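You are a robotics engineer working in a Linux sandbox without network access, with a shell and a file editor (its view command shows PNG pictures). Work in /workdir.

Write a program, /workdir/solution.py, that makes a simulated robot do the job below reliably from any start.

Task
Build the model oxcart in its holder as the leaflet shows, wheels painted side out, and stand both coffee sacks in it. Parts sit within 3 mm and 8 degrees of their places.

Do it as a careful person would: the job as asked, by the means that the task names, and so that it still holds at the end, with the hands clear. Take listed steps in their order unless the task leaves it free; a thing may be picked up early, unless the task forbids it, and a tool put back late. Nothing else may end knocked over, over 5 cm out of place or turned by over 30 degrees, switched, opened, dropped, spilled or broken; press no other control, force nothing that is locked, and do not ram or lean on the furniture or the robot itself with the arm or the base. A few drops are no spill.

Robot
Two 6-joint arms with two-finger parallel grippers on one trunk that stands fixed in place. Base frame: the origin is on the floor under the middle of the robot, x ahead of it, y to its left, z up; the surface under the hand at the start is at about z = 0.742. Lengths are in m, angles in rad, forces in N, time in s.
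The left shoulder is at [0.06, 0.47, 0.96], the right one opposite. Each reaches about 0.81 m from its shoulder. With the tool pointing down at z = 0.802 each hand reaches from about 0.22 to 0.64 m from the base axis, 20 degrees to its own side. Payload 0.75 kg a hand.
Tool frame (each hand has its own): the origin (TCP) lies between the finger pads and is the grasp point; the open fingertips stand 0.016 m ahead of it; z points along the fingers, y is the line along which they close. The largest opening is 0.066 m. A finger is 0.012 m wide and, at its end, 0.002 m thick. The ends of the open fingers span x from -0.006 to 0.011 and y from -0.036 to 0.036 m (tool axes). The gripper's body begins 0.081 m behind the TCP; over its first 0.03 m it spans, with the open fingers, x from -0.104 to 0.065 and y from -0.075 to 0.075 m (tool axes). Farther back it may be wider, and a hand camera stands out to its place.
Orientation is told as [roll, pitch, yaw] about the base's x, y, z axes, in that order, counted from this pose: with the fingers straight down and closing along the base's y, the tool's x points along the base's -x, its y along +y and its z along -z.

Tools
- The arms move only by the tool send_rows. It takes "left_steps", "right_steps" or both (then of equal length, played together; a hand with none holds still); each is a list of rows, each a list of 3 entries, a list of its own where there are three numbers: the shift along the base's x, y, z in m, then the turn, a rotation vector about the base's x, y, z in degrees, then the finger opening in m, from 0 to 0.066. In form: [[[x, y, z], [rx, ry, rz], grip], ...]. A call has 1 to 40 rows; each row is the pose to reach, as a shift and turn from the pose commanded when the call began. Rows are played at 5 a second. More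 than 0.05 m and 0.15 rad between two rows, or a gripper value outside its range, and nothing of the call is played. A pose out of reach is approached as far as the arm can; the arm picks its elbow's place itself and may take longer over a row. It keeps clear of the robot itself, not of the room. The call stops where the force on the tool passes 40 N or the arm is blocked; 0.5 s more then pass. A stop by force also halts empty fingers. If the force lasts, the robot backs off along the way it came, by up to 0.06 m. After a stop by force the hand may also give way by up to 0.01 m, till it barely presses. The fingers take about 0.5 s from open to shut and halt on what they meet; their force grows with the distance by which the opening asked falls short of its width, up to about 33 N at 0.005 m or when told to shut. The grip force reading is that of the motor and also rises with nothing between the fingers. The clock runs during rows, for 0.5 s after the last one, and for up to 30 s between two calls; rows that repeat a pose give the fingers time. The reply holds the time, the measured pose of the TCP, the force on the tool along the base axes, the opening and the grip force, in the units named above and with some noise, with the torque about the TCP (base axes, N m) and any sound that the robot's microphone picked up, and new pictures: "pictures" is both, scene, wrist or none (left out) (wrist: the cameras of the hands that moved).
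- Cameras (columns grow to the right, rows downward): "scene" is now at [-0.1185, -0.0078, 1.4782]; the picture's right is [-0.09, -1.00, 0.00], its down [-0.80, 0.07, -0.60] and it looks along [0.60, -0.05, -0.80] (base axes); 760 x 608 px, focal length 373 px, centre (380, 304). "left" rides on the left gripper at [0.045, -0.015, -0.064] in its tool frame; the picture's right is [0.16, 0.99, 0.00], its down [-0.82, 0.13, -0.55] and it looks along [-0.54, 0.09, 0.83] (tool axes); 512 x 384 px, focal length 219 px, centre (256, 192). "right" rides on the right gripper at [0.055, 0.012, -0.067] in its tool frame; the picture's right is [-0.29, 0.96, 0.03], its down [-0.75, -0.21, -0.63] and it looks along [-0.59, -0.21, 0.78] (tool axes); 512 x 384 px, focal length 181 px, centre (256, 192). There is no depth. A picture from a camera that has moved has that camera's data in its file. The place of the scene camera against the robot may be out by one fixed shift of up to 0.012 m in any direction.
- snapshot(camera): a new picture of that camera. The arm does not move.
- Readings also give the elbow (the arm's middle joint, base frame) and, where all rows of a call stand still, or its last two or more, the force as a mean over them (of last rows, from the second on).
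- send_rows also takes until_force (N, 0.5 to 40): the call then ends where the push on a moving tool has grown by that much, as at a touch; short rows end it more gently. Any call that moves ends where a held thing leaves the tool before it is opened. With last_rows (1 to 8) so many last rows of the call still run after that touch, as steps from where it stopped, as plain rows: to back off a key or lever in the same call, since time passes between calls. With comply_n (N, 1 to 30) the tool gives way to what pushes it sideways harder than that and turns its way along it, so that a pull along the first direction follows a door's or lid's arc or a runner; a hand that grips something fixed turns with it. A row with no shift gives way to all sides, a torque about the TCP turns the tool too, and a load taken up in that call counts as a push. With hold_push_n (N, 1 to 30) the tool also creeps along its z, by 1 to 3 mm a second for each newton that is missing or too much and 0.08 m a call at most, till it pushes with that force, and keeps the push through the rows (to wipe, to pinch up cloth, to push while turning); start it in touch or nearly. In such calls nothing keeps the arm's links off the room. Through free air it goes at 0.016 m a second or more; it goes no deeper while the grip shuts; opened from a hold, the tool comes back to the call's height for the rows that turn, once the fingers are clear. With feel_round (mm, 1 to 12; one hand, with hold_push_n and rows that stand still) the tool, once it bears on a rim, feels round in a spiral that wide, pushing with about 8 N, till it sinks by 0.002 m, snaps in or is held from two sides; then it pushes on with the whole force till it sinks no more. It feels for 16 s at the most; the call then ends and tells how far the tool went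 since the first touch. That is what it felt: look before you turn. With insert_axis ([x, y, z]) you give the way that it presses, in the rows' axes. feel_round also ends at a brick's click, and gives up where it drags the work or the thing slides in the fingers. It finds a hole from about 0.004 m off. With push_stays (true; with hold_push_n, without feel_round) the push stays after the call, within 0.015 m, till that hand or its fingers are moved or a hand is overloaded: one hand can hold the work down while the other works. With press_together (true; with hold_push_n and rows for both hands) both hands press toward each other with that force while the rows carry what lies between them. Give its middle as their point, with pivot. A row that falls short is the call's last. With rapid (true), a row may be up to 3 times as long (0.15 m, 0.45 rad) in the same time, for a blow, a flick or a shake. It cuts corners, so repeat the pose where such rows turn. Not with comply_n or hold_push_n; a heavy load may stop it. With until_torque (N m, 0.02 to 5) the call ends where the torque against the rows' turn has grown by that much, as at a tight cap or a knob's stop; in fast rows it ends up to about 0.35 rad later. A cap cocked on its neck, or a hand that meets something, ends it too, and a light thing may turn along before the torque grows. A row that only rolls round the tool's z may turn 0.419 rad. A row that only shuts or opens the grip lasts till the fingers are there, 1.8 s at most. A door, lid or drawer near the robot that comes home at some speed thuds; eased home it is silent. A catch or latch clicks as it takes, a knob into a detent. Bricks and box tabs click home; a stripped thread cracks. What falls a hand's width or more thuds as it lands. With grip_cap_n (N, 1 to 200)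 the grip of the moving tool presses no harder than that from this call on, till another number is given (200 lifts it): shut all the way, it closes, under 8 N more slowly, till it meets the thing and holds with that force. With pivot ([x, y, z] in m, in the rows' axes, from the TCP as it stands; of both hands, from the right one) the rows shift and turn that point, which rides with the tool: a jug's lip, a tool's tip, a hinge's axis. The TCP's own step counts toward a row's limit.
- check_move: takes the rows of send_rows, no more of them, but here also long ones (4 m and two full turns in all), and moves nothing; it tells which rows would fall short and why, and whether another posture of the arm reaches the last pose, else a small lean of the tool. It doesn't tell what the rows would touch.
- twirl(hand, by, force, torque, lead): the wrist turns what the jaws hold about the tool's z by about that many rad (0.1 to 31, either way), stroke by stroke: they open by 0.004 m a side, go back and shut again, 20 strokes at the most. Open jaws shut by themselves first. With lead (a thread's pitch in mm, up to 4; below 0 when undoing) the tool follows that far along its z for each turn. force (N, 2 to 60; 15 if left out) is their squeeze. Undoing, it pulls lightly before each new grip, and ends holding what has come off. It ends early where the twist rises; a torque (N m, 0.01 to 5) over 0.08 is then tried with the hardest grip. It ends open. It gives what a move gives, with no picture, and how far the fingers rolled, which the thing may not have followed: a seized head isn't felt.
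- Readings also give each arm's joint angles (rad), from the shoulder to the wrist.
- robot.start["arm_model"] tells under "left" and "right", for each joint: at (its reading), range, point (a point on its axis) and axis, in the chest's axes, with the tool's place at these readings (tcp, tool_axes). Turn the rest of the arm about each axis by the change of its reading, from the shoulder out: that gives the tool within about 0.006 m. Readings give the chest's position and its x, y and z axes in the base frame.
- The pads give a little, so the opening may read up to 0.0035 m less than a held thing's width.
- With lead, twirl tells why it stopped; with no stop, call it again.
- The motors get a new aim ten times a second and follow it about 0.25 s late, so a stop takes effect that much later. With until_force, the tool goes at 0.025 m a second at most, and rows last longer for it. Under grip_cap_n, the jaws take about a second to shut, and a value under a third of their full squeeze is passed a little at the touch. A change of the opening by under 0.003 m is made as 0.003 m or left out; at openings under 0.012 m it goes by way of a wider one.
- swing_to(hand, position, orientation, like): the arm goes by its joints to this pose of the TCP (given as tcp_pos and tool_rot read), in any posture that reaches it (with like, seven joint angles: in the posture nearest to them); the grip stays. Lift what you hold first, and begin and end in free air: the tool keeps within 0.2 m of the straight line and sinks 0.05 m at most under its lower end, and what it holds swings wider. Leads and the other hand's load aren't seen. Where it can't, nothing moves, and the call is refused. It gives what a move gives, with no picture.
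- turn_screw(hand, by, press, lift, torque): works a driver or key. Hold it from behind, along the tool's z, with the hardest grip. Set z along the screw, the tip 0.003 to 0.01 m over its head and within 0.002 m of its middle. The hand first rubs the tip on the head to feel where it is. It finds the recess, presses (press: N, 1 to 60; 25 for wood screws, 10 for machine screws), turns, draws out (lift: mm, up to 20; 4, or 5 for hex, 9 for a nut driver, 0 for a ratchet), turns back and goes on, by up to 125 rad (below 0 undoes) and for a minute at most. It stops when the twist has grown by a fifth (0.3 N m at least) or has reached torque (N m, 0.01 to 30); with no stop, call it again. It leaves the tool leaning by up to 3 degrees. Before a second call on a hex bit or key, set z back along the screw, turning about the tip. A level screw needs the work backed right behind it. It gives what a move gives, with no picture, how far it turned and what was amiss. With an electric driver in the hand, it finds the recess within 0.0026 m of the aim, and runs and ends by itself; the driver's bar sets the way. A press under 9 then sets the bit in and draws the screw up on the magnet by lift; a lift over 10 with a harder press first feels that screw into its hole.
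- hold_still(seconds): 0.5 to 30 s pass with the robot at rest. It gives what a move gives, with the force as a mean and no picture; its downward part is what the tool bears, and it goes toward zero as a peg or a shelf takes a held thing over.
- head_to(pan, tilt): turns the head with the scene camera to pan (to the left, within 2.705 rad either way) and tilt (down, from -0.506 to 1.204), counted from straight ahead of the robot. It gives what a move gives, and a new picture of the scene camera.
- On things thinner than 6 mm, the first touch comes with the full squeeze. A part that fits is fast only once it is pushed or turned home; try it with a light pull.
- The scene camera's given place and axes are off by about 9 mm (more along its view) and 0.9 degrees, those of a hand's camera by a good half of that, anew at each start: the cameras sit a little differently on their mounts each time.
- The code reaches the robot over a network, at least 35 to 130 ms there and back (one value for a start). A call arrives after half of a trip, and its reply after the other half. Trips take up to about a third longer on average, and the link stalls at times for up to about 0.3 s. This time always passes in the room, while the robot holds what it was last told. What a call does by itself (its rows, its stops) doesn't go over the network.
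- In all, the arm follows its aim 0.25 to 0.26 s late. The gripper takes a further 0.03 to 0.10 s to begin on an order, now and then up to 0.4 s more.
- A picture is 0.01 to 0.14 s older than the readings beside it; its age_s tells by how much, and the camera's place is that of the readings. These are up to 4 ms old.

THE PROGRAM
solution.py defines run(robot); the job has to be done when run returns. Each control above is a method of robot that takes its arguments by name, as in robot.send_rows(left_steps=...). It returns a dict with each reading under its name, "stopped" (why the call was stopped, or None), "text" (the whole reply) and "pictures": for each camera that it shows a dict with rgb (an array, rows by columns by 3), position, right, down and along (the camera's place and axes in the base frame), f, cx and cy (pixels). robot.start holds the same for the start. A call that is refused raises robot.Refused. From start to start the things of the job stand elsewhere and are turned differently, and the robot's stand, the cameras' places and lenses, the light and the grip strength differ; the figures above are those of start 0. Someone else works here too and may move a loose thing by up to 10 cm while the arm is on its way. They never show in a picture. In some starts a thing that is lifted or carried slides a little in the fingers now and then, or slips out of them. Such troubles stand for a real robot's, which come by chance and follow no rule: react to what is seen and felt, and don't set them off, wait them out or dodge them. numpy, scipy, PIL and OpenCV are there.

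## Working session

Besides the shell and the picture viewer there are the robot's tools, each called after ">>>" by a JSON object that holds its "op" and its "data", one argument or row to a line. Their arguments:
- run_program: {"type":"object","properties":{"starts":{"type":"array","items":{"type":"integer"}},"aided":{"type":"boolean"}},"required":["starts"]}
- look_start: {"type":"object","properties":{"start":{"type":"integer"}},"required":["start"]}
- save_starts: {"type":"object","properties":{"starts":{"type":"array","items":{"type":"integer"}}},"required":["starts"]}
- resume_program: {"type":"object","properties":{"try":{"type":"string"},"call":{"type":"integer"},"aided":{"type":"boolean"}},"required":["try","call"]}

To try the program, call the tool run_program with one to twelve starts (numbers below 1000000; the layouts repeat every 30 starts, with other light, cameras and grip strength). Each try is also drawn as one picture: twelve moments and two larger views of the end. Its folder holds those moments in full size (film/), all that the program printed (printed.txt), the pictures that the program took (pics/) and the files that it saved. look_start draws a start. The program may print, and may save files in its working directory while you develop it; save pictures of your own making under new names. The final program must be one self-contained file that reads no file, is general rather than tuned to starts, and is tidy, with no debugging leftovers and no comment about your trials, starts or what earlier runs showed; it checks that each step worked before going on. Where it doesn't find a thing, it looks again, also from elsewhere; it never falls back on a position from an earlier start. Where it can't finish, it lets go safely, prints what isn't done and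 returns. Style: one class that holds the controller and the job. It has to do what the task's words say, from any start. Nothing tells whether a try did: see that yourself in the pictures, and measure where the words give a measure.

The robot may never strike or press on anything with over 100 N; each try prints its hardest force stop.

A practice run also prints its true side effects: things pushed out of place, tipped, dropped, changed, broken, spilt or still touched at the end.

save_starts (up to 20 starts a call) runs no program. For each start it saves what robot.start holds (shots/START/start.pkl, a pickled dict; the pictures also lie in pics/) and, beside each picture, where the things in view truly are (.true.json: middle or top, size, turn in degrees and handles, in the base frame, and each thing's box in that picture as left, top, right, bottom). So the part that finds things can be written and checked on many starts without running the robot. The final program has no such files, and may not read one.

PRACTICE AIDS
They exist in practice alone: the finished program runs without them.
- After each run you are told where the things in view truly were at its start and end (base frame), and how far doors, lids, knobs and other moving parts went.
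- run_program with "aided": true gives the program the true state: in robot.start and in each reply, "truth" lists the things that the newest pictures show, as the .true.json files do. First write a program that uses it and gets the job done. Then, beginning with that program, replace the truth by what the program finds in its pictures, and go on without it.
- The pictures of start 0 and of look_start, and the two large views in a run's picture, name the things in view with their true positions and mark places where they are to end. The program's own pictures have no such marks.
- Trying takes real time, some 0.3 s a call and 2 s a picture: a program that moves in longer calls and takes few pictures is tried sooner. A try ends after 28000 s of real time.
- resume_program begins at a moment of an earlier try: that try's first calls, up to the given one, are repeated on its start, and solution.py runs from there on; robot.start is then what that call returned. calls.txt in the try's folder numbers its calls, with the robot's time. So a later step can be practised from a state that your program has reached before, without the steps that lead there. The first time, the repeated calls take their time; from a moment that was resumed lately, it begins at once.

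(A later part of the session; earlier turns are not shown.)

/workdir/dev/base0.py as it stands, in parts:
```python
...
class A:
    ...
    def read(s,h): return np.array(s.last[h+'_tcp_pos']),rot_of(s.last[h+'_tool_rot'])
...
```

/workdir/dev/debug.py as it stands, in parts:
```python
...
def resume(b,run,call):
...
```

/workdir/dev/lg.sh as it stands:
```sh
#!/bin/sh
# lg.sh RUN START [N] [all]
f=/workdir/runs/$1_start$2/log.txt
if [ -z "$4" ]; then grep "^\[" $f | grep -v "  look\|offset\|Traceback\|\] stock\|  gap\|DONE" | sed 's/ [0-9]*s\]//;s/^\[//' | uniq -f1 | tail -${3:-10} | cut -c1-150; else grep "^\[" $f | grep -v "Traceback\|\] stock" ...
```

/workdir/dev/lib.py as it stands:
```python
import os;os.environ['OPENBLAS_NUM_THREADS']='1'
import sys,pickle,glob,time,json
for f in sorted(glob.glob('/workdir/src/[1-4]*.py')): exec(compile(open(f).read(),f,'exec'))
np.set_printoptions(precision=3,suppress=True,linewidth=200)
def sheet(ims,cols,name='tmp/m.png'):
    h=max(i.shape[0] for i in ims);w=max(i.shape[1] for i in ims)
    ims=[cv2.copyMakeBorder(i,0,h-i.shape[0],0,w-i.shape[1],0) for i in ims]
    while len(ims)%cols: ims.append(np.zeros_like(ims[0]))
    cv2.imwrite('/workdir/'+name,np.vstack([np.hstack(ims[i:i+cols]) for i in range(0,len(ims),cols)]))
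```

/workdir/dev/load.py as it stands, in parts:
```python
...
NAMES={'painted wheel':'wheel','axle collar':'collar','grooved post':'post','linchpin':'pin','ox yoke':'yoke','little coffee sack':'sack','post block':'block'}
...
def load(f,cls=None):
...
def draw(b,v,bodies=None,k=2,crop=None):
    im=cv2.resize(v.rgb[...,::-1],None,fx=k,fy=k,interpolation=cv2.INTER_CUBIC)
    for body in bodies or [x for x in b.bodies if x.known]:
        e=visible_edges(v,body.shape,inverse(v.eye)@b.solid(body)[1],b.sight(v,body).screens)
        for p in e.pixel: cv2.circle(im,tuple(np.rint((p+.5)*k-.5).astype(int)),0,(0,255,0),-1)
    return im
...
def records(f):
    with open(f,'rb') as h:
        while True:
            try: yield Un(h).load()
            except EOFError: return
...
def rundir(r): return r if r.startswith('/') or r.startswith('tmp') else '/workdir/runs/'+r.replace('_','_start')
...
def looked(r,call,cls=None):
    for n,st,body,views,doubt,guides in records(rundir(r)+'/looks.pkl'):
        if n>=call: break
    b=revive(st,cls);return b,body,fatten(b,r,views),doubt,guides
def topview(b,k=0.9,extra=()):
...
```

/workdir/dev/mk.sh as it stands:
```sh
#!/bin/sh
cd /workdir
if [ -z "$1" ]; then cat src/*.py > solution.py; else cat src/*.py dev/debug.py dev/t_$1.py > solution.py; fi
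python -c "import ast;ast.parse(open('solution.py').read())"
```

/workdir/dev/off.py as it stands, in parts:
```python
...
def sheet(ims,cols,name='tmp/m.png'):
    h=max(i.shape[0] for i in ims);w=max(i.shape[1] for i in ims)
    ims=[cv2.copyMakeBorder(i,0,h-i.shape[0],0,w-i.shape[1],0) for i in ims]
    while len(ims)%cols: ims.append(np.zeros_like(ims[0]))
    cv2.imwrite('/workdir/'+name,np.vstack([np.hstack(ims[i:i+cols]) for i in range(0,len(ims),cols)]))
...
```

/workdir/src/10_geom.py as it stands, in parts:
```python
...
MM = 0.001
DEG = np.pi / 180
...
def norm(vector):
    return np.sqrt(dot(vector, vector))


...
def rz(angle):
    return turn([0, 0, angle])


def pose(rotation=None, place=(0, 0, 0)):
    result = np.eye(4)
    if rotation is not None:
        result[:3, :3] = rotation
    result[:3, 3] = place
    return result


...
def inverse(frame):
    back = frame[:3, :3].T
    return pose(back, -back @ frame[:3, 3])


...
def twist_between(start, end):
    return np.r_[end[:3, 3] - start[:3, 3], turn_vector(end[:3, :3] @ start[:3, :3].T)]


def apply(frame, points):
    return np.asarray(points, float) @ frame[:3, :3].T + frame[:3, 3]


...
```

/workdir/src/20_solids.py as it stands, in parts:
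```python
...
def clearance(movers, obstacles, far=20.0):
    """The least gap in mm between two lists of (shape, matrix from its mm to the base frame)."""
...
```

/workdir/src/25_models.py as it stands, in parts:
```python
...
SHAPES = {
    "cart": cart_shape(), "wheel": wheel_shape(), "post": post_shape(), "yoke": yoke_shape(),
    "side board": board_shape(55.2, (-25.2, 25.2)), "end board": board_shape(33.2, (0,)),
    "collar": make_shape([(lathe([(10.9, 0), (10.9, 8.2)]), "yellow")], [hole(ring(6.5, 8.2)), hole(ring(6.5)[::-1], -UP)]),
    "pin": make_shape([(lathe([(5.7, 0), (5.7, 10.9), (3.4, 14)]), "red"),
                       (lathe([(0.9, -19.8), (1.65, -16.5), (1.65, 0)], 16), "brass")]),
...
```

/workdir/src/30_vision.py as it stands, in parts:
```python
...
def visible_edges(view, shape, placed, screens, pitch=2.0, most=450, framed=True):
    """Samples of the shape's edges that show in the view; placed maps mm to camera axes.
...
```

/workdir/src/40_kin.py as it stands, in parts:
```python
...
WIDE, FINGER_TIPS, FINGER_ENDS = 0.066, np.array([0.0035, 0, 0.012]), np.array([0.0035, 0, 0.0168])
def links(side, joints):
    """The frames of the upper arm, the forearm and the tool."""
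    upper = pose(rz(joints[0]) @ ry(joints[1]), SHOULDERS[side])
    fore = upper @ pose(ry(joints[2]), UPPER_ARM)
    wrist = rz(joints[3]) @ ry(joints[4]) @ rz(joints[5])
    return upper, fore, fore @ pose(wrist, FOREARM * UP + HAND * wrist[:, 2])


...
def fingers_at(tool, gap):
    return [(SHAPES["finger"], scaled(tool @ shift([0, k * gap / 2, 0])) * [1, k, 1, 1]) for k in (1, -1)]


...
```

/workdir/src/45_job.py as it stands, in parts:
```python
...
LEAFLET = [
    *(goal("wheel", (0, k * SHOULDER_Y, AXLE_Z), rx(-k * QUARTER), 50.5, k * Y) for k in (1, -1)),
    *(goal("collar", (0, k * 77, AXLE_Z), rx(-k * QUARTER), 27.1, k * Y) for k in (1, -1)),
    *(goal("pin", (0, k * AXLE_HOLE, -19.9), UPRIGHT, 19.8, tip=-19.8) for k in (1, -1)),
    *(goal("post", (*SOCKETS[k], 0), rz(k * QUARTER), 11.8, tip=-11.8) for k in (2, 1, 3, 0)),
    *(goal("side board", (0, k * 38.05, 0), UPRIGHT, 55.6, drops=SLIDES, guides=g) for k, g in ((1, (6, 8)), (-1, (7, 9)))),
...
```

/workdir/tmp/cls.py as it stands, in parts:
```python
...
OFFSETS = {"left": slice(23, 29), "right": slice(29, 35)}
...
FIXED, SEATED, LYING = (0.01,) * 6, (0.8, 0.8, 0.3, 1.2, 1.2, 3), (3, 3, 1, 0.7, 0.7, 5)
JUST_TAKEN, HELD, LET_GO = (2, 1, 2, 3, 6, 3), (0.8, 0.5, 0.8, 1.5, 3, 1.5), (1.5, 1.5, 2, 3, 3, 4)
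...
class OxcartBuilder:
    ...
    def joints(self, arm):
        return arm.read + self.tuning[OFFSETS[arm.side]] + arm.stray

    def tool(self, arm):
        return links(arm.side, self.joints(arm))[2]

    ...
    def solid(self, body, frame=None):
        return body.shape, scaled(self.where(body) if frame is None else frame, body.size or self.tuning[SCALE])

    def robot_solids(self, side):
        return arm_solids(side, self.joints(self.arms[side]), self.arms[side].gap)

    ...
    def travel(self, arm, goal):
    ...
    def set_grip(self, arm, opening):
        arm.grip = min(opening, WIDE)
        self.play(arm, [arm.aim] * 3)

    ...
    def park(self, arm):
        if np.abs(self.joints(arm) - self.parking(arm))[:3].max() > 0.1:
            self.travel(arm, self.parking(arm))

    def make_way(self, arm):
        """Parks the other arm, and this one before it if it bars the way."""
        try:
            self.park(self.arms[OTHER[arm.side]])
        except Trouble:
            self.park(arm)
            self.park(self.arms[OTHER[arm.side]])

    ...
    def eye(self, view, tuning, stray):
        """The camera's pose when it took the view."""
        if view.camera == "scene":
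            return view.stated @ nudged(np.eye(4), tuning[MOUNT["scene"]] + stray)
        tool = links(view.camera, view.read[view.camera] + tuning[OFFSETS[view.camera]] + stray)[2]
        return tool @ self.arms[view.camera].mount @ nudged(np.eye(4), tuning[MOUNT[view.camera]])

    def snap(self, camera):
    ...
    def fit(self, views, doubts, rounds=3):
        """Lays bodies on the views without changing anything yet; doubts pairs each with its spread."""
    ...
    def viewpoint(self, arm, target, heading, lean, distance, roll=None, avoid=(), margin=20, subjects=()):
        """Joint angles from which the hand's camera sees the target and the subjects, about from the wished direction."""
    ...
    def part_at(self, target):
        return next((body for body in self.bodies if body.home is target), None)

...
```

View /workdir/tmp/m.png

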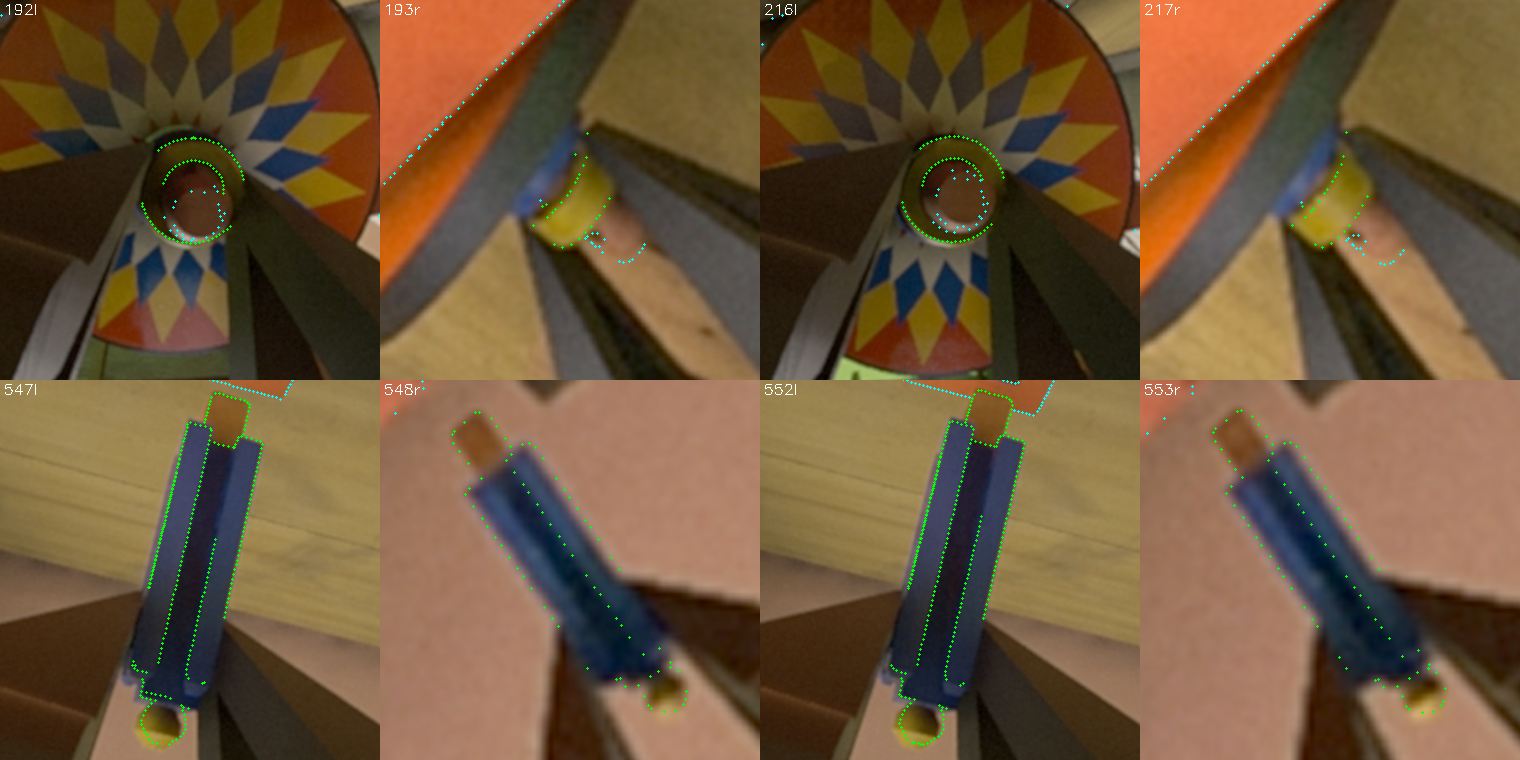

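```bash
cd /workdir && cat > tmp/t.py <<'E'
exec(open('/workdir/dev/load.py').read())
np.set_printoptions(precision=3,suppress=True)
b,body,views,doubt,guides=looked('022_47',548)
print(body.pose, b.arms['left'].gap)
p0=body.pose
for a in (-20,-10,0,10,20,90,180,270):
    body.pose=p0@pose(rz(a*DEG));r=b.fit(views,[(body,JUST_TAKEN),(b.cart,FIXED)])[0];print(a,round(r.score,2),round(r.backing,2),twist_between(np.eye(4),inverse(p0)@r.frame)*([1e3]*3+[1/DEG]*3))
body.pose=p0;print(body.signs)
ims=[]
for v in views:
    im=draw(b,v,k=1.5)
    for sh,m in fingers_at(links('left',v.read['left']+b.tuning[OFFSETS['left']]+v.stray['left'])[2],v.gap['left']):
        for q in visible_edges(v,SHAPES['finger tip'],inverse(v.eye)@m,()).pixel: cv2.circle(im,tuple(np.rint((q+.5)*1.5-.5).astype(int)),1,(0,0,255),-1)
    ims.append(im)
sheet(ims,2)
E
python tmp/t.py
```

```text
[[ 0.684 -0.076 -0.725  0.032]
 [-0.099 -0.995  0.01   0.   ]
 [-0.722  0.065 -0.688  0.04 ]
 [ 0.     0.     0.     1.   ]] 0.0147
-20 0.68 0.35 [-2.12   0.522  1.043 -0.026  0.56  -6.003]
-10 0.75 0.37 [-0.869 -0.002 -0.204  0.205 -1.308 -0.438]
0 0.74 0.37 [-0.827 -0.008 -0.19   0.225 -1.377 -0.181]
10 0.75 0.37 [-0.653  0.028 -0.097  0.343 -1.69   0.089]
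20 0.58 0.27 [-1.125 -1.516 -0.527 -0.395 -1.598 11.223]
90 0.74 0.38 [-0.805 -0.003 -0.156 -0.994 -1.319 89.83 ]
180 0.61 0.31 [  0.305   0.614   0.599  -0.522   0.411 175.107]
270 0.72 0.34 [  0.347   0.076   0.851   2.461  -1.901 -89.743]
[[ 6.841  2.198  0.016  0.   ]
 [17.102  5.628  0.292  0.   ]]
```

View /workdir/tmp/m.png

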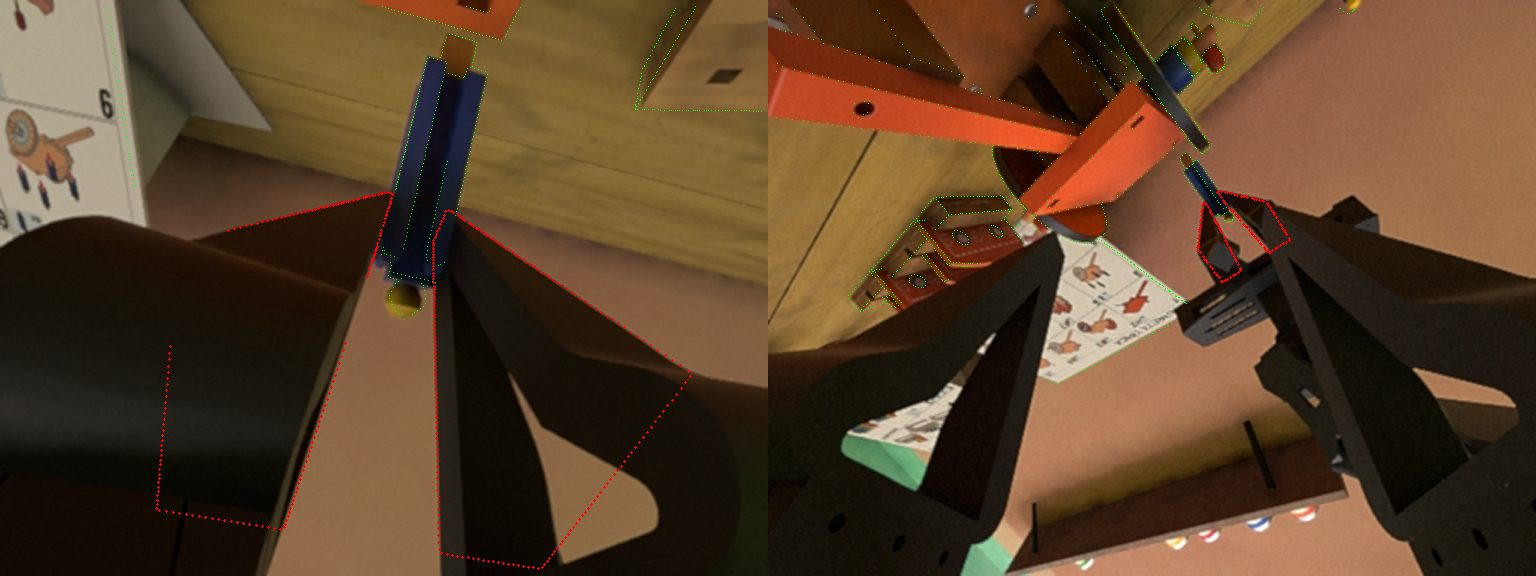

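```bash
cd /workdir && cat > tmp/t.py <<'E'
exec(open('/workdir/dev/load.py').read())
b,body,views,doubt,guides=looked('022_47',548)
for v in views:
    for t in v.truth:
        if 'post' in t['name'] or t['name'] not in NAMES and 'board' not in t['name']: print(v.camera,{k:x for k,x in t.items() if k not in ('box','boxes')})
E
python tmp/t.py | cut -c1-260; dev/lg.sh 022 47 540 1076 | grep offset | uniq | awk '{printf "%s%s ",$3,","$4}'; grep "^5[4-7][0-9] l" runs/022_start47/moves.txt | sed 's/, / /g' | cut -c1-80
```

```text
left {'name': 'grooved post', 'centre': [0.604, 0.286, 0.793], 'size': [0.015, 0.015, 0.074], 'yaw': -64.0, 'tilt': 0, 'foot_top_z': [0.756, 0.83]}
left {'name': 'grooved post', 'centre': [0.622, 0.241, 0.793], 'size': [0.015, 0.015, 0.074], 'yaw': 113.0, 'tilt': 0, 'foot_top_z': [0.756, 0.83]}
left {'name': 'grooved post', 'centre': [0.641, 0.197, 0.793], 'size': [0.015, 0.015, 0.074], 'yaw': 113.0, 'tilt': 0, 'foot_top_z': [0.756, 0.83]}
left {'name': 'grooved post', 'centre': [0.61, 0.021, 0.874], 'size': [0.015, 0.015, 0.074], 'yaw': 177.0, 'tilt': 1, 'foot_top_z': [0.837, 0.912]}
right {'name': 'grooved post', 'centre': [0.604, 0.286, 0.793], 'size': [0.015, 0.015, 0.074], 'yaw': -64.0, 'tilt': 0, 'foot_top_z': [0.756, 0.83]}
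right {'name': 'grooved post', 'centre': [0.622, 0.241, 0.793], 'size': [0.015, 0.015, 0.074], 'yaw': 113.0, 'tilt': 0, 'foot_top_z': [0.756, 0.83]}
right {'name': 'grooved post', 'centre': [0.641, 0.197, 0.793], 'size': [0.015, 0.015, 0.074], 'yaw': 113.0, 'tilt': 0, 'foot_top_z': [0.756, 0.83]}
right {'name': 'grooved post', 'centre': [0.61, 0.021, 0.874], 'size': [0.015, 0.015, 0.074], 'yaw': 177.0, 'tilt': 1, 'foot_top_z': [0.837, 0.912]}
[11.4,4.6 [10.4,1.6 [11.4,2.5 [11.1,1.6 [12.5,2.2 [11.0,0.5 [12.8,2.4 [12.7,2.5 [12.3,2.6 [11.1,2.1 [12.2,3.0 [12.1,4.7 [12.3,3.0 [12.9,4.2 [12.8,3.4 [11.9,1.5 [13.2,3.9 [12.7,2.2 [11.5,1.0 [13.3,2.0 [12.3,2.1 [12.8,3.3 [12.5,2.4 [11.5,0.3 [11.3,0.9 [13.0,1.4 [11.5,0.1 [11.4,0.4 [12.5,2.3 [11.6,0.9 [12.9,3.5 [13.2,4.2 [11.1,0.7 [11.0,1.4 [12.5,3.1 [10.7,1.1 [10.3,0.2 [11.2,1.1 [12.4,1.8 [10.7,1.5 [12.4,3.0 [11.2,0.5 [12.3,3.3 [11.6,0.9 [11.7,1.9 [12.5,1.4 [12.1,2.8 [10.7,1.4 [11.3,1.3 [11.7,0.2 [10.9,0.7 [11.0,0.6 [11.1,0.4 [12.7,2.2 [10.4,1.6 [12.7,2.2 [11.1,0.6 [12.3,1.7 [11.7,3.5 [10.5,0.8 [12.4,2.1 [12.3,3.6 [11.5,3.5 [12.3,2.7 [10.9,0.5 [12.3,1.6 [10.1,2.1 [12.6,1.6 [12.6,1.4 [12.4,3.1 [12.5,1.2 [11.9,3.5 [12.6,2.0 [12.4,3.3 [11.4,2.3 [13.6,2.6 [11.3,0.7 [12.9,2.7 [13.7,2.5 [11.4,0.7 546 l pos 0.012 True go [4.6 -0.6 5.6] err [3.6 -0.8 6.6] q [3.6 8.7 -36.2 -10.0
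549 l pos 0.003 False go [-4.9 0.4 -18.2] err [2.7 -1.8 5.2] q [0.4 -3.2 -1.6 14
550 l pos 0.012 False go [-2.7 1.8 16.6] err [0.3 -0.5 -5.9] q [0.7 14.2 -11.3 -
551 l pos 0.012 True go [-0.3 0.5 -4.3] err [1.0 -1.0 4.7] q [0.9 4.9 -26.6 -14.
554 l pos 0.003 False go [-1.5 1.1 -17.0] err [0.9 -0.5 4.3] q [-0.2 -6.2 2.7 7.
555 l pos 0.012 False go [-0.9 0.5 17.5] err [-0.3 -1.9 -4.4] q [-0.0 8.9 -5.7 -
556 l pos 0.012 True go [0.3 1.9 -5.8] err [-1.1 -1.0 -6.1] q [-1.1 4.3 10.7 2.6
559 l pos 0.003 False go [1.3 1.5 -6.4] err [1.8 -0.3 5.3] q [1.8 -6.9 0.9 5.0 -
560 l pos 0.012 False go [-1.8 0.1 16.5] err [1.9 -2.4 4.0] q [0.4 8.6 -27.9 -8.
561 l pos 0.012 True go [-1.9 2.4 -14.2] err [0.6 -1.1 1.8] q [-0.2 3.1 -11.3 -4
564 l pos 0.003 False go [-0.5 1.4 -13.1] err [0.6 -0.2 5.0] q [-1.1 -7.6 4.3 12
565 l pos 0.012 False go [-0.6 -0.1 16.8] err [-0.0 -0.6 -5.8] q [1.9 9.4 -4.2 -
571 l pos 0.012 True go [1.4 1.3 -4.4] err [0.3 -2.1 6.7] q [-0.7 -10.5 2.7 0.6 
574 l pos 0.003 False go [-0.7 1.3 -18.6] err [1.5 -0.4 6.4] q [1.7 -9.9 3.1 3.9
575 l pos 0.012 False go [-1.3 1.0 15.4] err [0.7 -1.0 -5.1] q [0.9 9.7 -2.5 -0.
576 l pos 0.012 True go [-0.7 1.0 -5.1] err [-0.5 1.6 -4.2] q [0.6 2.0 7.7 2.5 -
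579 l pos 0.003 False go [-0.7 -1.3 -7.2] err [1.3 0.1 5.0] q [1.9 -6.2 -2.3 -1.
```

```bash
cd /workdir && cat > dev/axle.py <<'E'
exec(open('/workdir/dev/load.py').read())
for r in sys.argv[1:]:
    L=[(n,st['tuning'],[t for v in views[-2:] for t in v.truth or []]) for n,st,body,views,doubt,guides in records(rundir(r)+'/looks.pkl')]
    tu=L[0][1];C=pose(rz(tu[4]),tu[1:4]);s=tu[0]
    P={tuple(t['centre']) for n,_,T in L[-12:] for t in T if 'post' in t['name'] and 'block' not in t['name'] and norm(np.array(t['centre'])-C[:3,3])<.1}
    P=apply(inverse(C),list(P));Q=np.sign(P[:,:2])*[60.1,38.05]*s*MM
    A=np.vstack([np.c_[np.ones(len(Q)),0*Q[:,0],-Q[:,1]],np.c_[0*Q[:,0],np.ones(len(Q)),Q[:,0]]]);x=np.linalg.lstsq(A,(P[:,:2]-Q).T.ravel())[0];C=C@pose(rz(x[2]),[*x[:2],0])
    print(r,round(s,3));H={}
    for n,_,T in L:
        for t in T:
            k=NAMES.get(t['name']);p=apply(inverse(C),t['centre'])/MM
            if k in('wheel','collar','pin') and abs(p[0])<5 and abs(p[2]+23)<8:
                d=round(abs(p[1])-s*{'wheel':65.15,'collar':81.1,'pin':94.6}[k],1);h=H.setdefault((k,int(np.sign(p[1]))),[])
                if d<8 and (not h or abs(h[-1][1]-d)>.4): h.append((n,float(d),t.get('tilt')))
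    for k,h in H.items(): print(' ',k,*['%d:%.1f/%s'%e for e in h])
E
python dev/axle.py 022_30 022_35 022_37 022_41; dev/lg.sh 022 30 400 | grep "PLAN" | awk '{if($3!=p)printf "%s:%s ",$1,$4;p=$3}'; ls start0 start0/pics shots/0; python -c "
import json;d=json.load(open('shots/0/pics/000_scene.true.json'));print(str(d)[:900])"
```

```text
022_30 1.033
  ('wheel', 1) 146:0.7/90 177:1.7/90 212:0.7/91 284:1.7/90
  ('wheel', -1) 177:0.7/89 212:1.7/89 284:0.7/90 288:1.7/90 581:2.7/90 707:1.7/92
  ('collar', 1) 212:1.2/92 216:2.3/90 284:3.3/90
  ('collar', -1) 284:1.3/90 288:2.2/90 327:3.2/90 382:2.2/91 386:3.2/90 707:2.3/92 711:3.3/90
  ('pin', 1) 330:-0.7/1 334:0.3/4 581:-0.7/4 707:0.3/5
  ('pin', -1) 382:0.3/1
022_35 0.973
  ('wheel', 1) 168:0.4/90 198:1.4/90 201:2.3/90 247:1.4/91 330:2.3/90 366:1.4/92 373:2.4/90 401:1.3/87 508:2.4/90 511:1.4/94 521:2.3/94 526:-1.7/96 561:1.3/90 988:2.3/90
  ('wheel', -1) 201:0.4/90 258:1.4/88 330:0.4/90 366:1.4/88 373:0.4/90 401:1.4/93 508:0.5/90 552:-0.6/102 555:0.4/105 561:3.4/90 988:2.3/90 1082:3.4/90 1088:2.3/90 1366:3.3/90
  ('collar', 1) 247:2.0/93 250:7.0/92 253:3.0/86 258:2.0/88 262:2.9/90 330:3.9/90 366:2.9/92 508:3.9/90 511:2.9/95 518:1.9/99 521:2.9/94 526:-0.1/96 561:2.8/90 988:3.9/90
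  ('collar', -1) 338:0.9/94 342:1.9/90 369:3.0/89 502:2.0/90 561:4.0/90 988:2.9/90 1043:3.8/90 1070:2.8/91 1073:3.9/90 1079:2.9/92 1082:3.9/90 1088:2.8/90 1095:3.8/90 1142:2.9/90 1246:3.9/90
  ('pin', 1) 369:0.9/1 447:-0.3/3 964:0.7/5
  ('pin', -1) 401:-0.2/1 561:0.9/4 988:-0.2/5 1043:0.8/4 1079:-0.2/5 1082:0.8/5 1142:-0.2/5 1246:0.8/5
022_37 0.997
  ('wheel', 1) 217:0.8/90 248:1.8/90 289:0.8/91 304:1.8/90 336:0.8/90 418:1.8/91 421:0.9/92 424:1.8/90 491:0.8/90 744:1.8/90 750:0.8/90 753:1.8/90 759:0.8/90 837:1.9/90 952:0.8/90 1038:1.8/90 1057:0.8/91 1061:1.8/90 1064:0.8/92 1068:1.9/90 1115:0.8/90 1286:1.8/90 1296:0.8/90 1626:1.8/90
  ('wheel', -1) 248:0.9/90 289:1.8/89 410:0.8/90 415:1.9/90 483:0.7/90 491:1.7/90 494:0.8/91 500:1.8/90 503:0.9/90 509:1.8/90 512:0.9/90 520:-0.1/97 523:1.9/91 526:0.9/91 532:1.9/90 535:0.9/91 541:1.9/91 544:0.9/90 550:1.9/90 553:0.9/90 574:1.9/90 577:0.9/90 583:1.9/91 586:0.9/90 592:1.8/90 595:0.9/90 615:1.9/90 618:0.9/90 624:1.9/90 627:0.9/90 633:1.9/90 636:0.9/91 642:2.8/90 661:1.9/90 664:0.9/90 670:1.9/90 673:0.9/90 679:1.9/90 682:0.9/90 690:-0.1/97 693:1.9/90 696:0.9/91 702:1.9/90 705:0.9/90 721:1.8/90 744:0.8/90 759:1.8/90 762:0.9/90 784:1.8/90 787:0.9/91 793:1.8/90 796:0.9/90 803:1.8/90 837:0.8/90 959:1.8/88 965:0.8/90 1057:1.8/89 1061:0.8/90 1064:1.8/88 1068:0.8/90 1115:1.7/90 1192:0.8/90 1199:1.8/90 1286:0.8/90 1296:1.7/90 1631:0.8/90
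  ('collar', 1) 289:0.9/91 292:5.0/90 295:1.9/89 304:2.9/90 351:1.9/87 418:3.0/91 421:2.0/92 424:3.0/90 500:2.0/90 503:3.1/90 509:2.0/90 512:3.1/90 523:2.0/89 526:3.1/89 532:2.0/90 535:3.1/89 541:2.0/89 642:1.0/90 655:2.0/90 679:1.0/90 682:2.1/90 693:1.0/90 696:2.1/89 702:1.0/90 705:2.0/90 744:3.0/90 750:2.0/90 753:3.0/90 759:2.0/90 837:3.0/90 959:1.9/92 965:2.9/90 1064:2.0/92 1068:3.0/90 1378:2.0/89 1626:3.0/90
  ('collar', -1) 488:7.1/81 606:7.9/91 609:7.1/89 744:6.1/88 753:7.1/88 837:2.1/89 959:2.9/92 965:1.9/90 1011:2.9/90 1038:1.9/90 1057:2.9/91 1061:1.9/90 1064:2.9/92 1068:2.0/90 1112:3.0/90 1382:4.0/90 1595:3.0/90
  ('pin', 1) 1115:0.5/1 1378:-0.5/5 1587:0.6/5
  ('pin', -1) 1195:-0.4/1 1199:0.6/4 1286:-0.4/4 1335:0.5/4 1631:-0.4/4
022_41 0.968
  ('wheel', 1) 114:0.4/90 309:1.5/90 318:0.4/90 321:1.5/90 326:0.5/90 386:1.5/89 389:0.4/90 397:1.5/88 400:0.4/90 408:1.5/88 411:0.4/90 414:1.5/90 419:0.5/89 460:1.5/90 675:0.4/90 739:1.5/90 745:0.5/90
  ('wheel', -1) 146:1.0/90 221:2.0/89 275:1.2/90 290:2.0/90 298:1.2/90 301:2.0/90 304:1.0/90 368:1.9/90 381:1.0/90 389:2.0/90 392:1.0/90 400:2.0/90 403:1.2/90 411:2.2/90 414:1.2/90 423:1.9/90 448:0.9/90 469:2.0/90 550:1.0/90
  ('collar', 1) 221:1.1/91 309:2.2/90 386:3.2/89 389:2.1/90 397:3.2/88 400:2.1/90 408:3.2/88 411:2.1/90 414:3.2/90 419:2.2/89 460:3.2/90 717:2.2/90 739:3.2/90
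  ('collar', -1) 287:2.0/90 290:7.7/87 293:2.6/90 298:1.8/89 301:6.7/87 304:2.7/88 309:1.8/90 315:0.9/90 318:7.7/88 321:3.7/84 326:1.8/89 329:4.6/89 332:2.6/85 337:1.8/89 340:6.6/87 343:1.6/90 352:2.6/84 357:1.8/90 365:4.6/85 386:1.8/92 389:5.7/85 392:1.7/91 400:4.7/85 403:1.8/91 411:5.8/86 414:1.7/91 423:2.6/90 465:1.8/89 469:2.7/90 550:1.7/90
  ('pin', 1) 511:0.0/1
  ('pin', -1) 546:-0.2/0
67:collar 91:pin 120:wheel 150:wheel 181:collar 216:collar 303:pin 334:pin 386:post 420:post 478:post 519:post 553:side 585:side 615:end 682:end 721:yoke 770:pin 816:sack 849:sack shots/0:
pics
start.pkl

start0:
pics

start0/pics:
000_left.json
000_left.png
000_right.json
000_right.png
000_scene.json
000_scene.png
{'time_s': 0.0, 'things': [{'name': 'painted wheel', 'centre': [0.421, 0.247, 0.755], 'size': [0.114, 0.114, 0.025], 'yaw': -83.0, 'tilt': 0, 'foot_top_z': [0.742, 0.767], 'box': [232, 296, 281, 337]}, {'name': 'axle collar', 'centre': [0.341, -0.005, 0.747], 'size': [0.023, 0.022, 0.009], 'yaw': 93.0, 'tilt': 0, 'foot_top_z': [0.742, 0.752], 'box': [358, 330, 368, 340]}, {'name': 'painted wheel', 'centre': [0.375, -0.153, 0.755], 'size': [0.114, 0.114, 0.025], 'yaw': 58.0, 'tilt': 0, 'foot_top_z': [0.742, 0.767], 'box': [400, 298, 449, 340]}, {'name': 'axle collar', 'centre': [0.517, -0.428, 0.747], 'size': [0.023, 0.022, 0.009], 'yaw': -105.0, 'tilt': 0, 'foot_top_z': [0.742, 0.752], 'box': [515, 261, 525, 270]}, {'name': 'grooved post', 'centre': [0.61, 0.362, 0.797], 'size': [0.017, 0.017, 0.08], 'yaw': 108.0, 'tilt': 0, 'foot_top_z': [0.757, 0.837], 'box': [207, 235, 222, 259]}, {'n
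```

```bash
cd /workdir && ls runs/022_start30/ runs/022_start30/film; cat > dev/t_mark.py <<'E'
def test(b):
    resume(b,'022_start30',386)
    arm=b.arms['right'];b.make_way(arm);b.park(arm)
    p=apply(b.cart.pose,np.array([0,-80,-25])*b.mm)
    b.set_grip(arm,WIDE)
    b.travel(arm,b.viewpoint(arm,p,0.1,45*DEG,0.09,margin=8,subjects=[b.part_at(LEAFLET[3])]))
    b.snap('right')
E
dev/mk.sh mark; dev/lg.sh 022 30 400 | grep "^386"
```

```text
runs/022_start30/:
calls.txt
ckpt.pkl
film
film.png
log.txt
looks.pkl
moves.txt
pics
printed.txt
solution.py
stock.pkl
v

runs/022_start30/film:
00_0s.png
01_60s.png
02_103s.png
03_195s.png
04_309s.png
05_437s.png
06_676s.png
07_886s.png
08_1101s.png
09_1363s.png
10_1594s.png
11_1902s.png
386 PLAN 6 post  pL55>fL55 [613.7, 361.6, 768.5]
```

>>> {"op": "resume_program", "data": {
  "try": "022_start30",
  "call": 386,
  "aided": true
}}

```text
start 30: the program ran to its end; ended at 772 s after 5 calls; force stops 0; side effects: the hand isn't clear of cart pin; picture: runs/023_start30/film.png
truly, at the start (base frame, m): painted wheel middle [0.421, 0.247, 0.755], turned -83.0 degrees; axle collar middle [0.341, -0.005, 0.747], turned 93.0 degrees; painted wheel middle [0.375, -0.153, 0.755], turned 58.0 degrees; axle collar middle [0.517, -0.428, 0.747], turned -105.0 degrees; grooved post middle [0.61, 0.362, 0.797], turned 108.0 degrees; grooved post middle [0.626, 0.312, 0.797], turned 110.0 degrees; grooved post middle [0.642, 0.263, 0.797], turned -164.0 degrees; grooved post middle [0.658, 0.214, 0.797], turned 14.0 degrees; linchpin middle [0.37, 0.351, 0.749], turned -84.0 degrees; linchpin middle [0.31, 0.362, 0.749], turned 145.0 degrees; linchpin middle [0.37, 0.03, 0.748], turned -76.0 degrees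; side board middle [0.538, -0.175, 0.78], turned 175.0 degrees; side board middle [0.531, -0.257, 0.78], turned 175.0 degrees; end board middle [0.534, -0.216, 0.78], turned 175.0 degrees; end board middle [0.528, -0.299, 0.78], turned 175.0 degrees; ox yoke middle [0.366, 0.09, 0.754], turned -174.0 degrees
truly, at the end (base frame, m): painted wheel middle [0.541, 0.048, 0.803], turned -180.0 degrees; axle collar middle [0.541, 0.066, 0.803], turned -178.0 degrees; painted wheel middle [0.541, -0.09, 0.803], turned 0.0 degrees; axle collar middle [0.542, -0.108, 0.803], turned 24.0 degrees; grooved post middle [0.61, 0.362, 0.797], turned 108.0 degrees; grooved post middle [0.626, 0.312, 0.797], turned 110.0 degrees; grooved post middle [0.642, 0.263, 0.797], turned -164.0 degrees; grooved post middle [0.658, 0.214, 0.797], turned 14.0 degrees; linchpin middle [0.542, -0.119, 0.807], turned 179.0 degrees; linchpin middle [0.31, 0.362, 0.749], turned 145.0 degrees; linchpin middle [0.541, 0.077, 0.807], turned -106.0 degrees; side board middle [0.538, -0.175, 0.78], turned 175.0 degrees; side board middle [0.531, -0.257, 0.78], turned 175.0 degrees; end board middle [0.534, -0.216, 0.78], turned 175.0 degrees; end board middle [0.528, -0.299, 0.78], turned 175.0 degrees; ox yoke middle [0.367, 0.091, 0.754], turned -179.0 degrees
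calls 391 clock 772 real 11 wait 10 cpu 2
```

```bash
cd /workdir && python -c "
import cv2;im=cv2.imread('runs/023_start30/film.png')[600:,690:1230];cv2.imwrite('tmp/m.png',cv2.resize(im,None,fx=2,fy=2,interpolation=cv2.INTER_CUBIC))"
```

```text
(no output)
```

View /workdir/tmp/m.png

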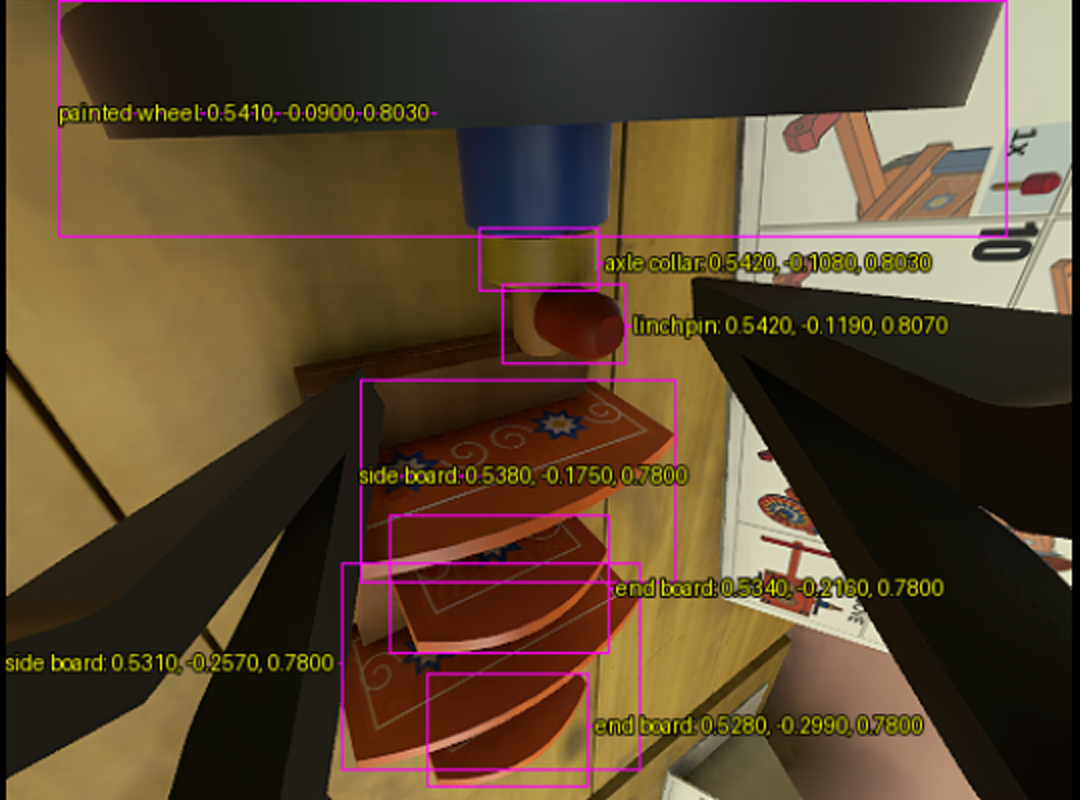

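```bash
cd /workdir && grep "^3\(4[4-9]\|5[0-9]\|6[0-3]\) " runs/022_start47/moves.txt | sed 's/, / /g' | cut -c1-170; for s in 35 37 39; do echo == $s; dev/lg.sh 022 $s 200 | grep -B1 "TROUBLE\|!!\|SEEK\|AWAY" | grep -v "^--" | cut -c1-120; done
```

```text
345 r - go [10.1 -282.4 -95.7] err [4.2 -1.6 -11.9] q [-9.9 42.4 -14.7 50.4 10.1 -75.9] lag [7.4 -48.2 0.2 -48.8 -13.7 74.1] 010100
347 r - 0.008 True go [-0.7 16.0 -4.2] err [2.3 -1.0 -7.4] q [-4.7 25.2 -3.4 54.2 5.9 -74.3] lag [8.7 -42.9 -5.9 -64.7 -12.9 87.1] 110101
348 r - 0.008 True go [-2.3 1.0 7.4] err [3.3 -1.1 -7.0] q [-5.6 25.7 -1.5 72.0 7.3 -95.7] lag [11.2 -62.7 1.7 -85.5 -16.4 109.2] 101001
349 r - 0.008 True go [-3.3 1.1 7.0] err [1.7 -0.9 -7.6] q [-4.2 25.2 -1.1 59.2 6.6 -83.7] lag [11.7 -63.7 1.9 -72.7 -18.2 97.2] 101001
350 r - 0.008 True go [-1.7 0.9 7.6] err [0.4 -0.4 -8.6] q [-0.4 25.2 -0.0 55.6 1.3 -78.7] lag [9.4 -63.6 1.1 -69.1 -15.3 92.2] 101001
351 r - 0.008 True go [-0.4 0.4 8.6] err [0.9 0.2 -8.3] q [0.5 25.7 -0.3 64.0 1.9 -95.1] lag [8.5 -64.2 1.4 -77.5 -16.4 108.6] 101001
352 r - 0.008 True go [-0.9 -0.2 8.3] err [1.3 0.2 -8.2] q [0.3 26.0 -0.5 67.4 1.9 -94.5] lag [8.7 -64.4 1.6 -80.9 -17.0 108.0] 101001
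353 r - 0.008 True go [-1.3 -0.2 8.2] err [1.4 0.2 -8.1] q [0.3 25.8 -0.1 69.8 1.9 -98.9] lag [8.7 -64.3 1.2 -83.3 -17.4 112.4] 101001
357 r - 0.008 False go [-7.1 -21.6 23.6] err [0.1 0.8 1.2] q [4.4 -4.8 -0.4 -5.0 -7.8 -0.2] lag [-1.2 -33.0 1.5 -8.5 1.7 13.7] 001011
360 r - go [-26.7 67.9 2.8] err [-0.6 1.5 0.4] q [0.8 -1.3 -3.0 7.1 -1.2 -3.4] lag [2.0 -7.4 -11.2 -9.1 -2.8 5.4] 110001
362 r - 0.008 True go [14.5 -11.9 -16.3] err [0.4 0.6 1.6] q [-2.1 -4.8 -1.4 8.1 -2.0 -6.6] lag [-0.3 -3.4 -11.7 -12.6 -1.5 9.7] 010001
== 35
84 PLAN 4 pin aside pL33>lL33>pL22>fL-68 [513.9, 153.8, 739.3]
97 AWAY pin
101 TROUBLE no way to bring the pin
115 SEEK pin True ([325.3, -141.8, 738.2], [0.0, 1.0, -0.0]) [(0.87, 301), (0.33, 63), (0.55, 100), (0.46, 86), (0.31, 5
454 PLAN 7 post  pL22>fL22 [538.1, 367.4, 758.1]
460 TROUBLE the post isn't where it was
468 SEEK post True ([536.6, 367.4, 759.2], [0.0, -0.0, 1.0]) [(0.7, 1123), (0.43, 1045), (0.35, 1231), (0.39, 1192), (0.
480 PLAN 7 post  fL33 [536.0, 366.9, 793.5]
508 TROUBLE out of reach
511 PLAN 7 post  fL31 [522.9, 43.6, 825.5]
622 TROUBLE the post doesn't go in
624 PLAN 7 post  fL20 [522.2, 43.6, 842.1]
641 TROUBLE out of reach
948 PLAN 13 end board  fR35 [456.5, -150.2, 775.9]
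1092 TROUBLE the end board doesn't go in
1262 PLAN 16 sack  fR44 [331.8, -364.4, 769.1]
1304 TROUBLE the sack isn't in its place
== 37
121 SEEK yoke True ([363.3, 174.3, 734.2], [-0.0, 0.0, 1.0]) [(0.73, 1349), (0.55, 1377), (0.5, 1273), (0.45, 1182), (0.
271 PLAN 2 collar  fL34 [323.8, 269.8, 769.5]
319 TROUBLE the collar isn't in its place
397 PLAN 3 collar  fR-47 [292.2, -70.1, 763.5]
421 TROUBLE the collar doesn't show in the hand
431 PLAN 3 collar  pR38>fR38 [326.8, -92.1, 753.6]
434 TROUBLE the collar isn't where it was
450 SEEK collar True ([320.6, -113.4, 734.6], [-0.0, -0.0, 1.0]) [(0.99, 462), (0.29, 155), (0.22, 110), (0.11, 413), (0
471 PLAN 3 collar  fR-44 [311.3, -109.8, 764.1]
639 TROUBLE the collar doesn't go in
642 PLAN 3 collar  fR-26 [525.9, -66.3, 784.2]
717 !! send_rows stopped in row 8 (right hand): the force on the tool passed its limit at 40 N (the readings are from af
718 TROUBLE stopped in row 8 (right hand): the force on the tool passed its limit at 40 N (the readings are from after t
721 PLAN 3 collar  fR-30 [526.8, -57.8, 788.8]
799 !! send_rows stopped in row 8 (right hand): the force on the tool passed its limit at 40 N (the readings are from af
800 TROUBLE stopped in row 8 (right hand): the force on the tool passed its limit at 40 N (the readings are from after t
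904 PLAN 4 pin  fL-58 [323.7, 360.0, 780.2]
1013 TROUBLE the pin doesn't go in
1500 PLAN 9 post  fL32 [491.7, 266.8, 802.9]
1607 TROUBLE the post doesn't go in
1792 PLAN 12 end board  fL-64d24 [370.6, -187.9, 839.6]
1895 TROUBLE the end board doesn't go in
1897 PLAN 12 end board  fL-61d24 [580.1, 69.5, 891.7]
1999 TROUBLE the end board doesn't go in
2001 PLAN 12 end board  fL-60d24 [578.5, 71.1, 891.8]
2103 TROUBLE the end board doesn't go in
2103 AWAY end board
== 39
184 PLAN 2 collar  fL-48 [373.6, 76.6, 765.6]
221 TROUBLE the collar isn't in its place
292 PLAN 3 collar  fR-45 [309.7, 54.9, 760.1]
333 TROUBLE the collar isn't in its place
601 PLAN 7 post  fR-55 [377.1, -221.0, 776.1]
704 TROUBLE the post doesn't go in
707 PLAN 7 post  fR-56 [617.6, -91.8, 843.8]
815 TROUBLE the post doesn't go in
818 PLAN 7 post  fR-57 [618.5, -90.8, 848.6]
920 TROUBLE the post doesn't go in
923 PLAN 7 post  fR-57 [619.5, -89.0, 846.5]
1025 TROUBLE the post doesn't go in
1028 PLAN 7 post  fR-60 [619.1, -90.2, 848.0]
1132 TROUBLE the post doesn't go in
1135 PLAN 7 post  fR-61 [619.1, -91.7, 846.7]
1239 TROUBLE the post doesn't go in
1242 PLAN 7 post  fR-67 [619.6, -89.7, 848.5]
1345 TROUBLE the post doesn't go in
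1348 PLAN 7 post  fR-71 [617.0, -91.3, 847.7]
1450 TROUBLE the post doesn't go in
1526 PLAN 8 post  fL22 [556.7, 325.9, 795.7]
1564 TROUBLE out of reach
1564 AWAY post
```

```bash
cd /workdir && cat > tmp/t.py <<'E'
exec(open('/workdir/dev/load.py').read())
b,body,views,doubt,guides=looked('022_47',346)
a=b.arms['right'];print(b.joints(a),b.tool(a)[:3],b.joints(b.arms['left']))
S=b.robot_solids('right');print([(k,x.kind,round(g,1)) for k in range(5) for x in b.bodies if (g:=clearance([S[k]],[b.solid(x)],30))<30])
sheet([draw(b,views[0],k=1.3),topview(b,.75,S)],2)
E
python tmp/t.py; grep "^34[1-5] " runs/022_start47/moves.txt | cut -c1-80
```

```text
[0.34 0.6  2.02 1.61 0.59 0.76] [[ 0.21  0.95  0.22  0.45]
 [ 0.68 -0.3   0.66 -0.21]
 [ 0.7   0.01 -0.71  0.77]] [ 0.15 -0.45  1.9  -0.    1.4   0.  ]
[(0, 'collar', 20.7), (1, 'collar', 17.0), (2, 'sack', 26.8), (4, 'base plate', -18.2)]
342 l - go [-200.2, 399.8, 280.9] err [-0.7, -0.4, 1.3] q [-0.9, -6.1, 1.6, -0.2
345 r - go [10.1, -282.4, -95.7] err [4.2, -1.6, -11.9] q [-9.9, 42.4, -14.7, 50
```

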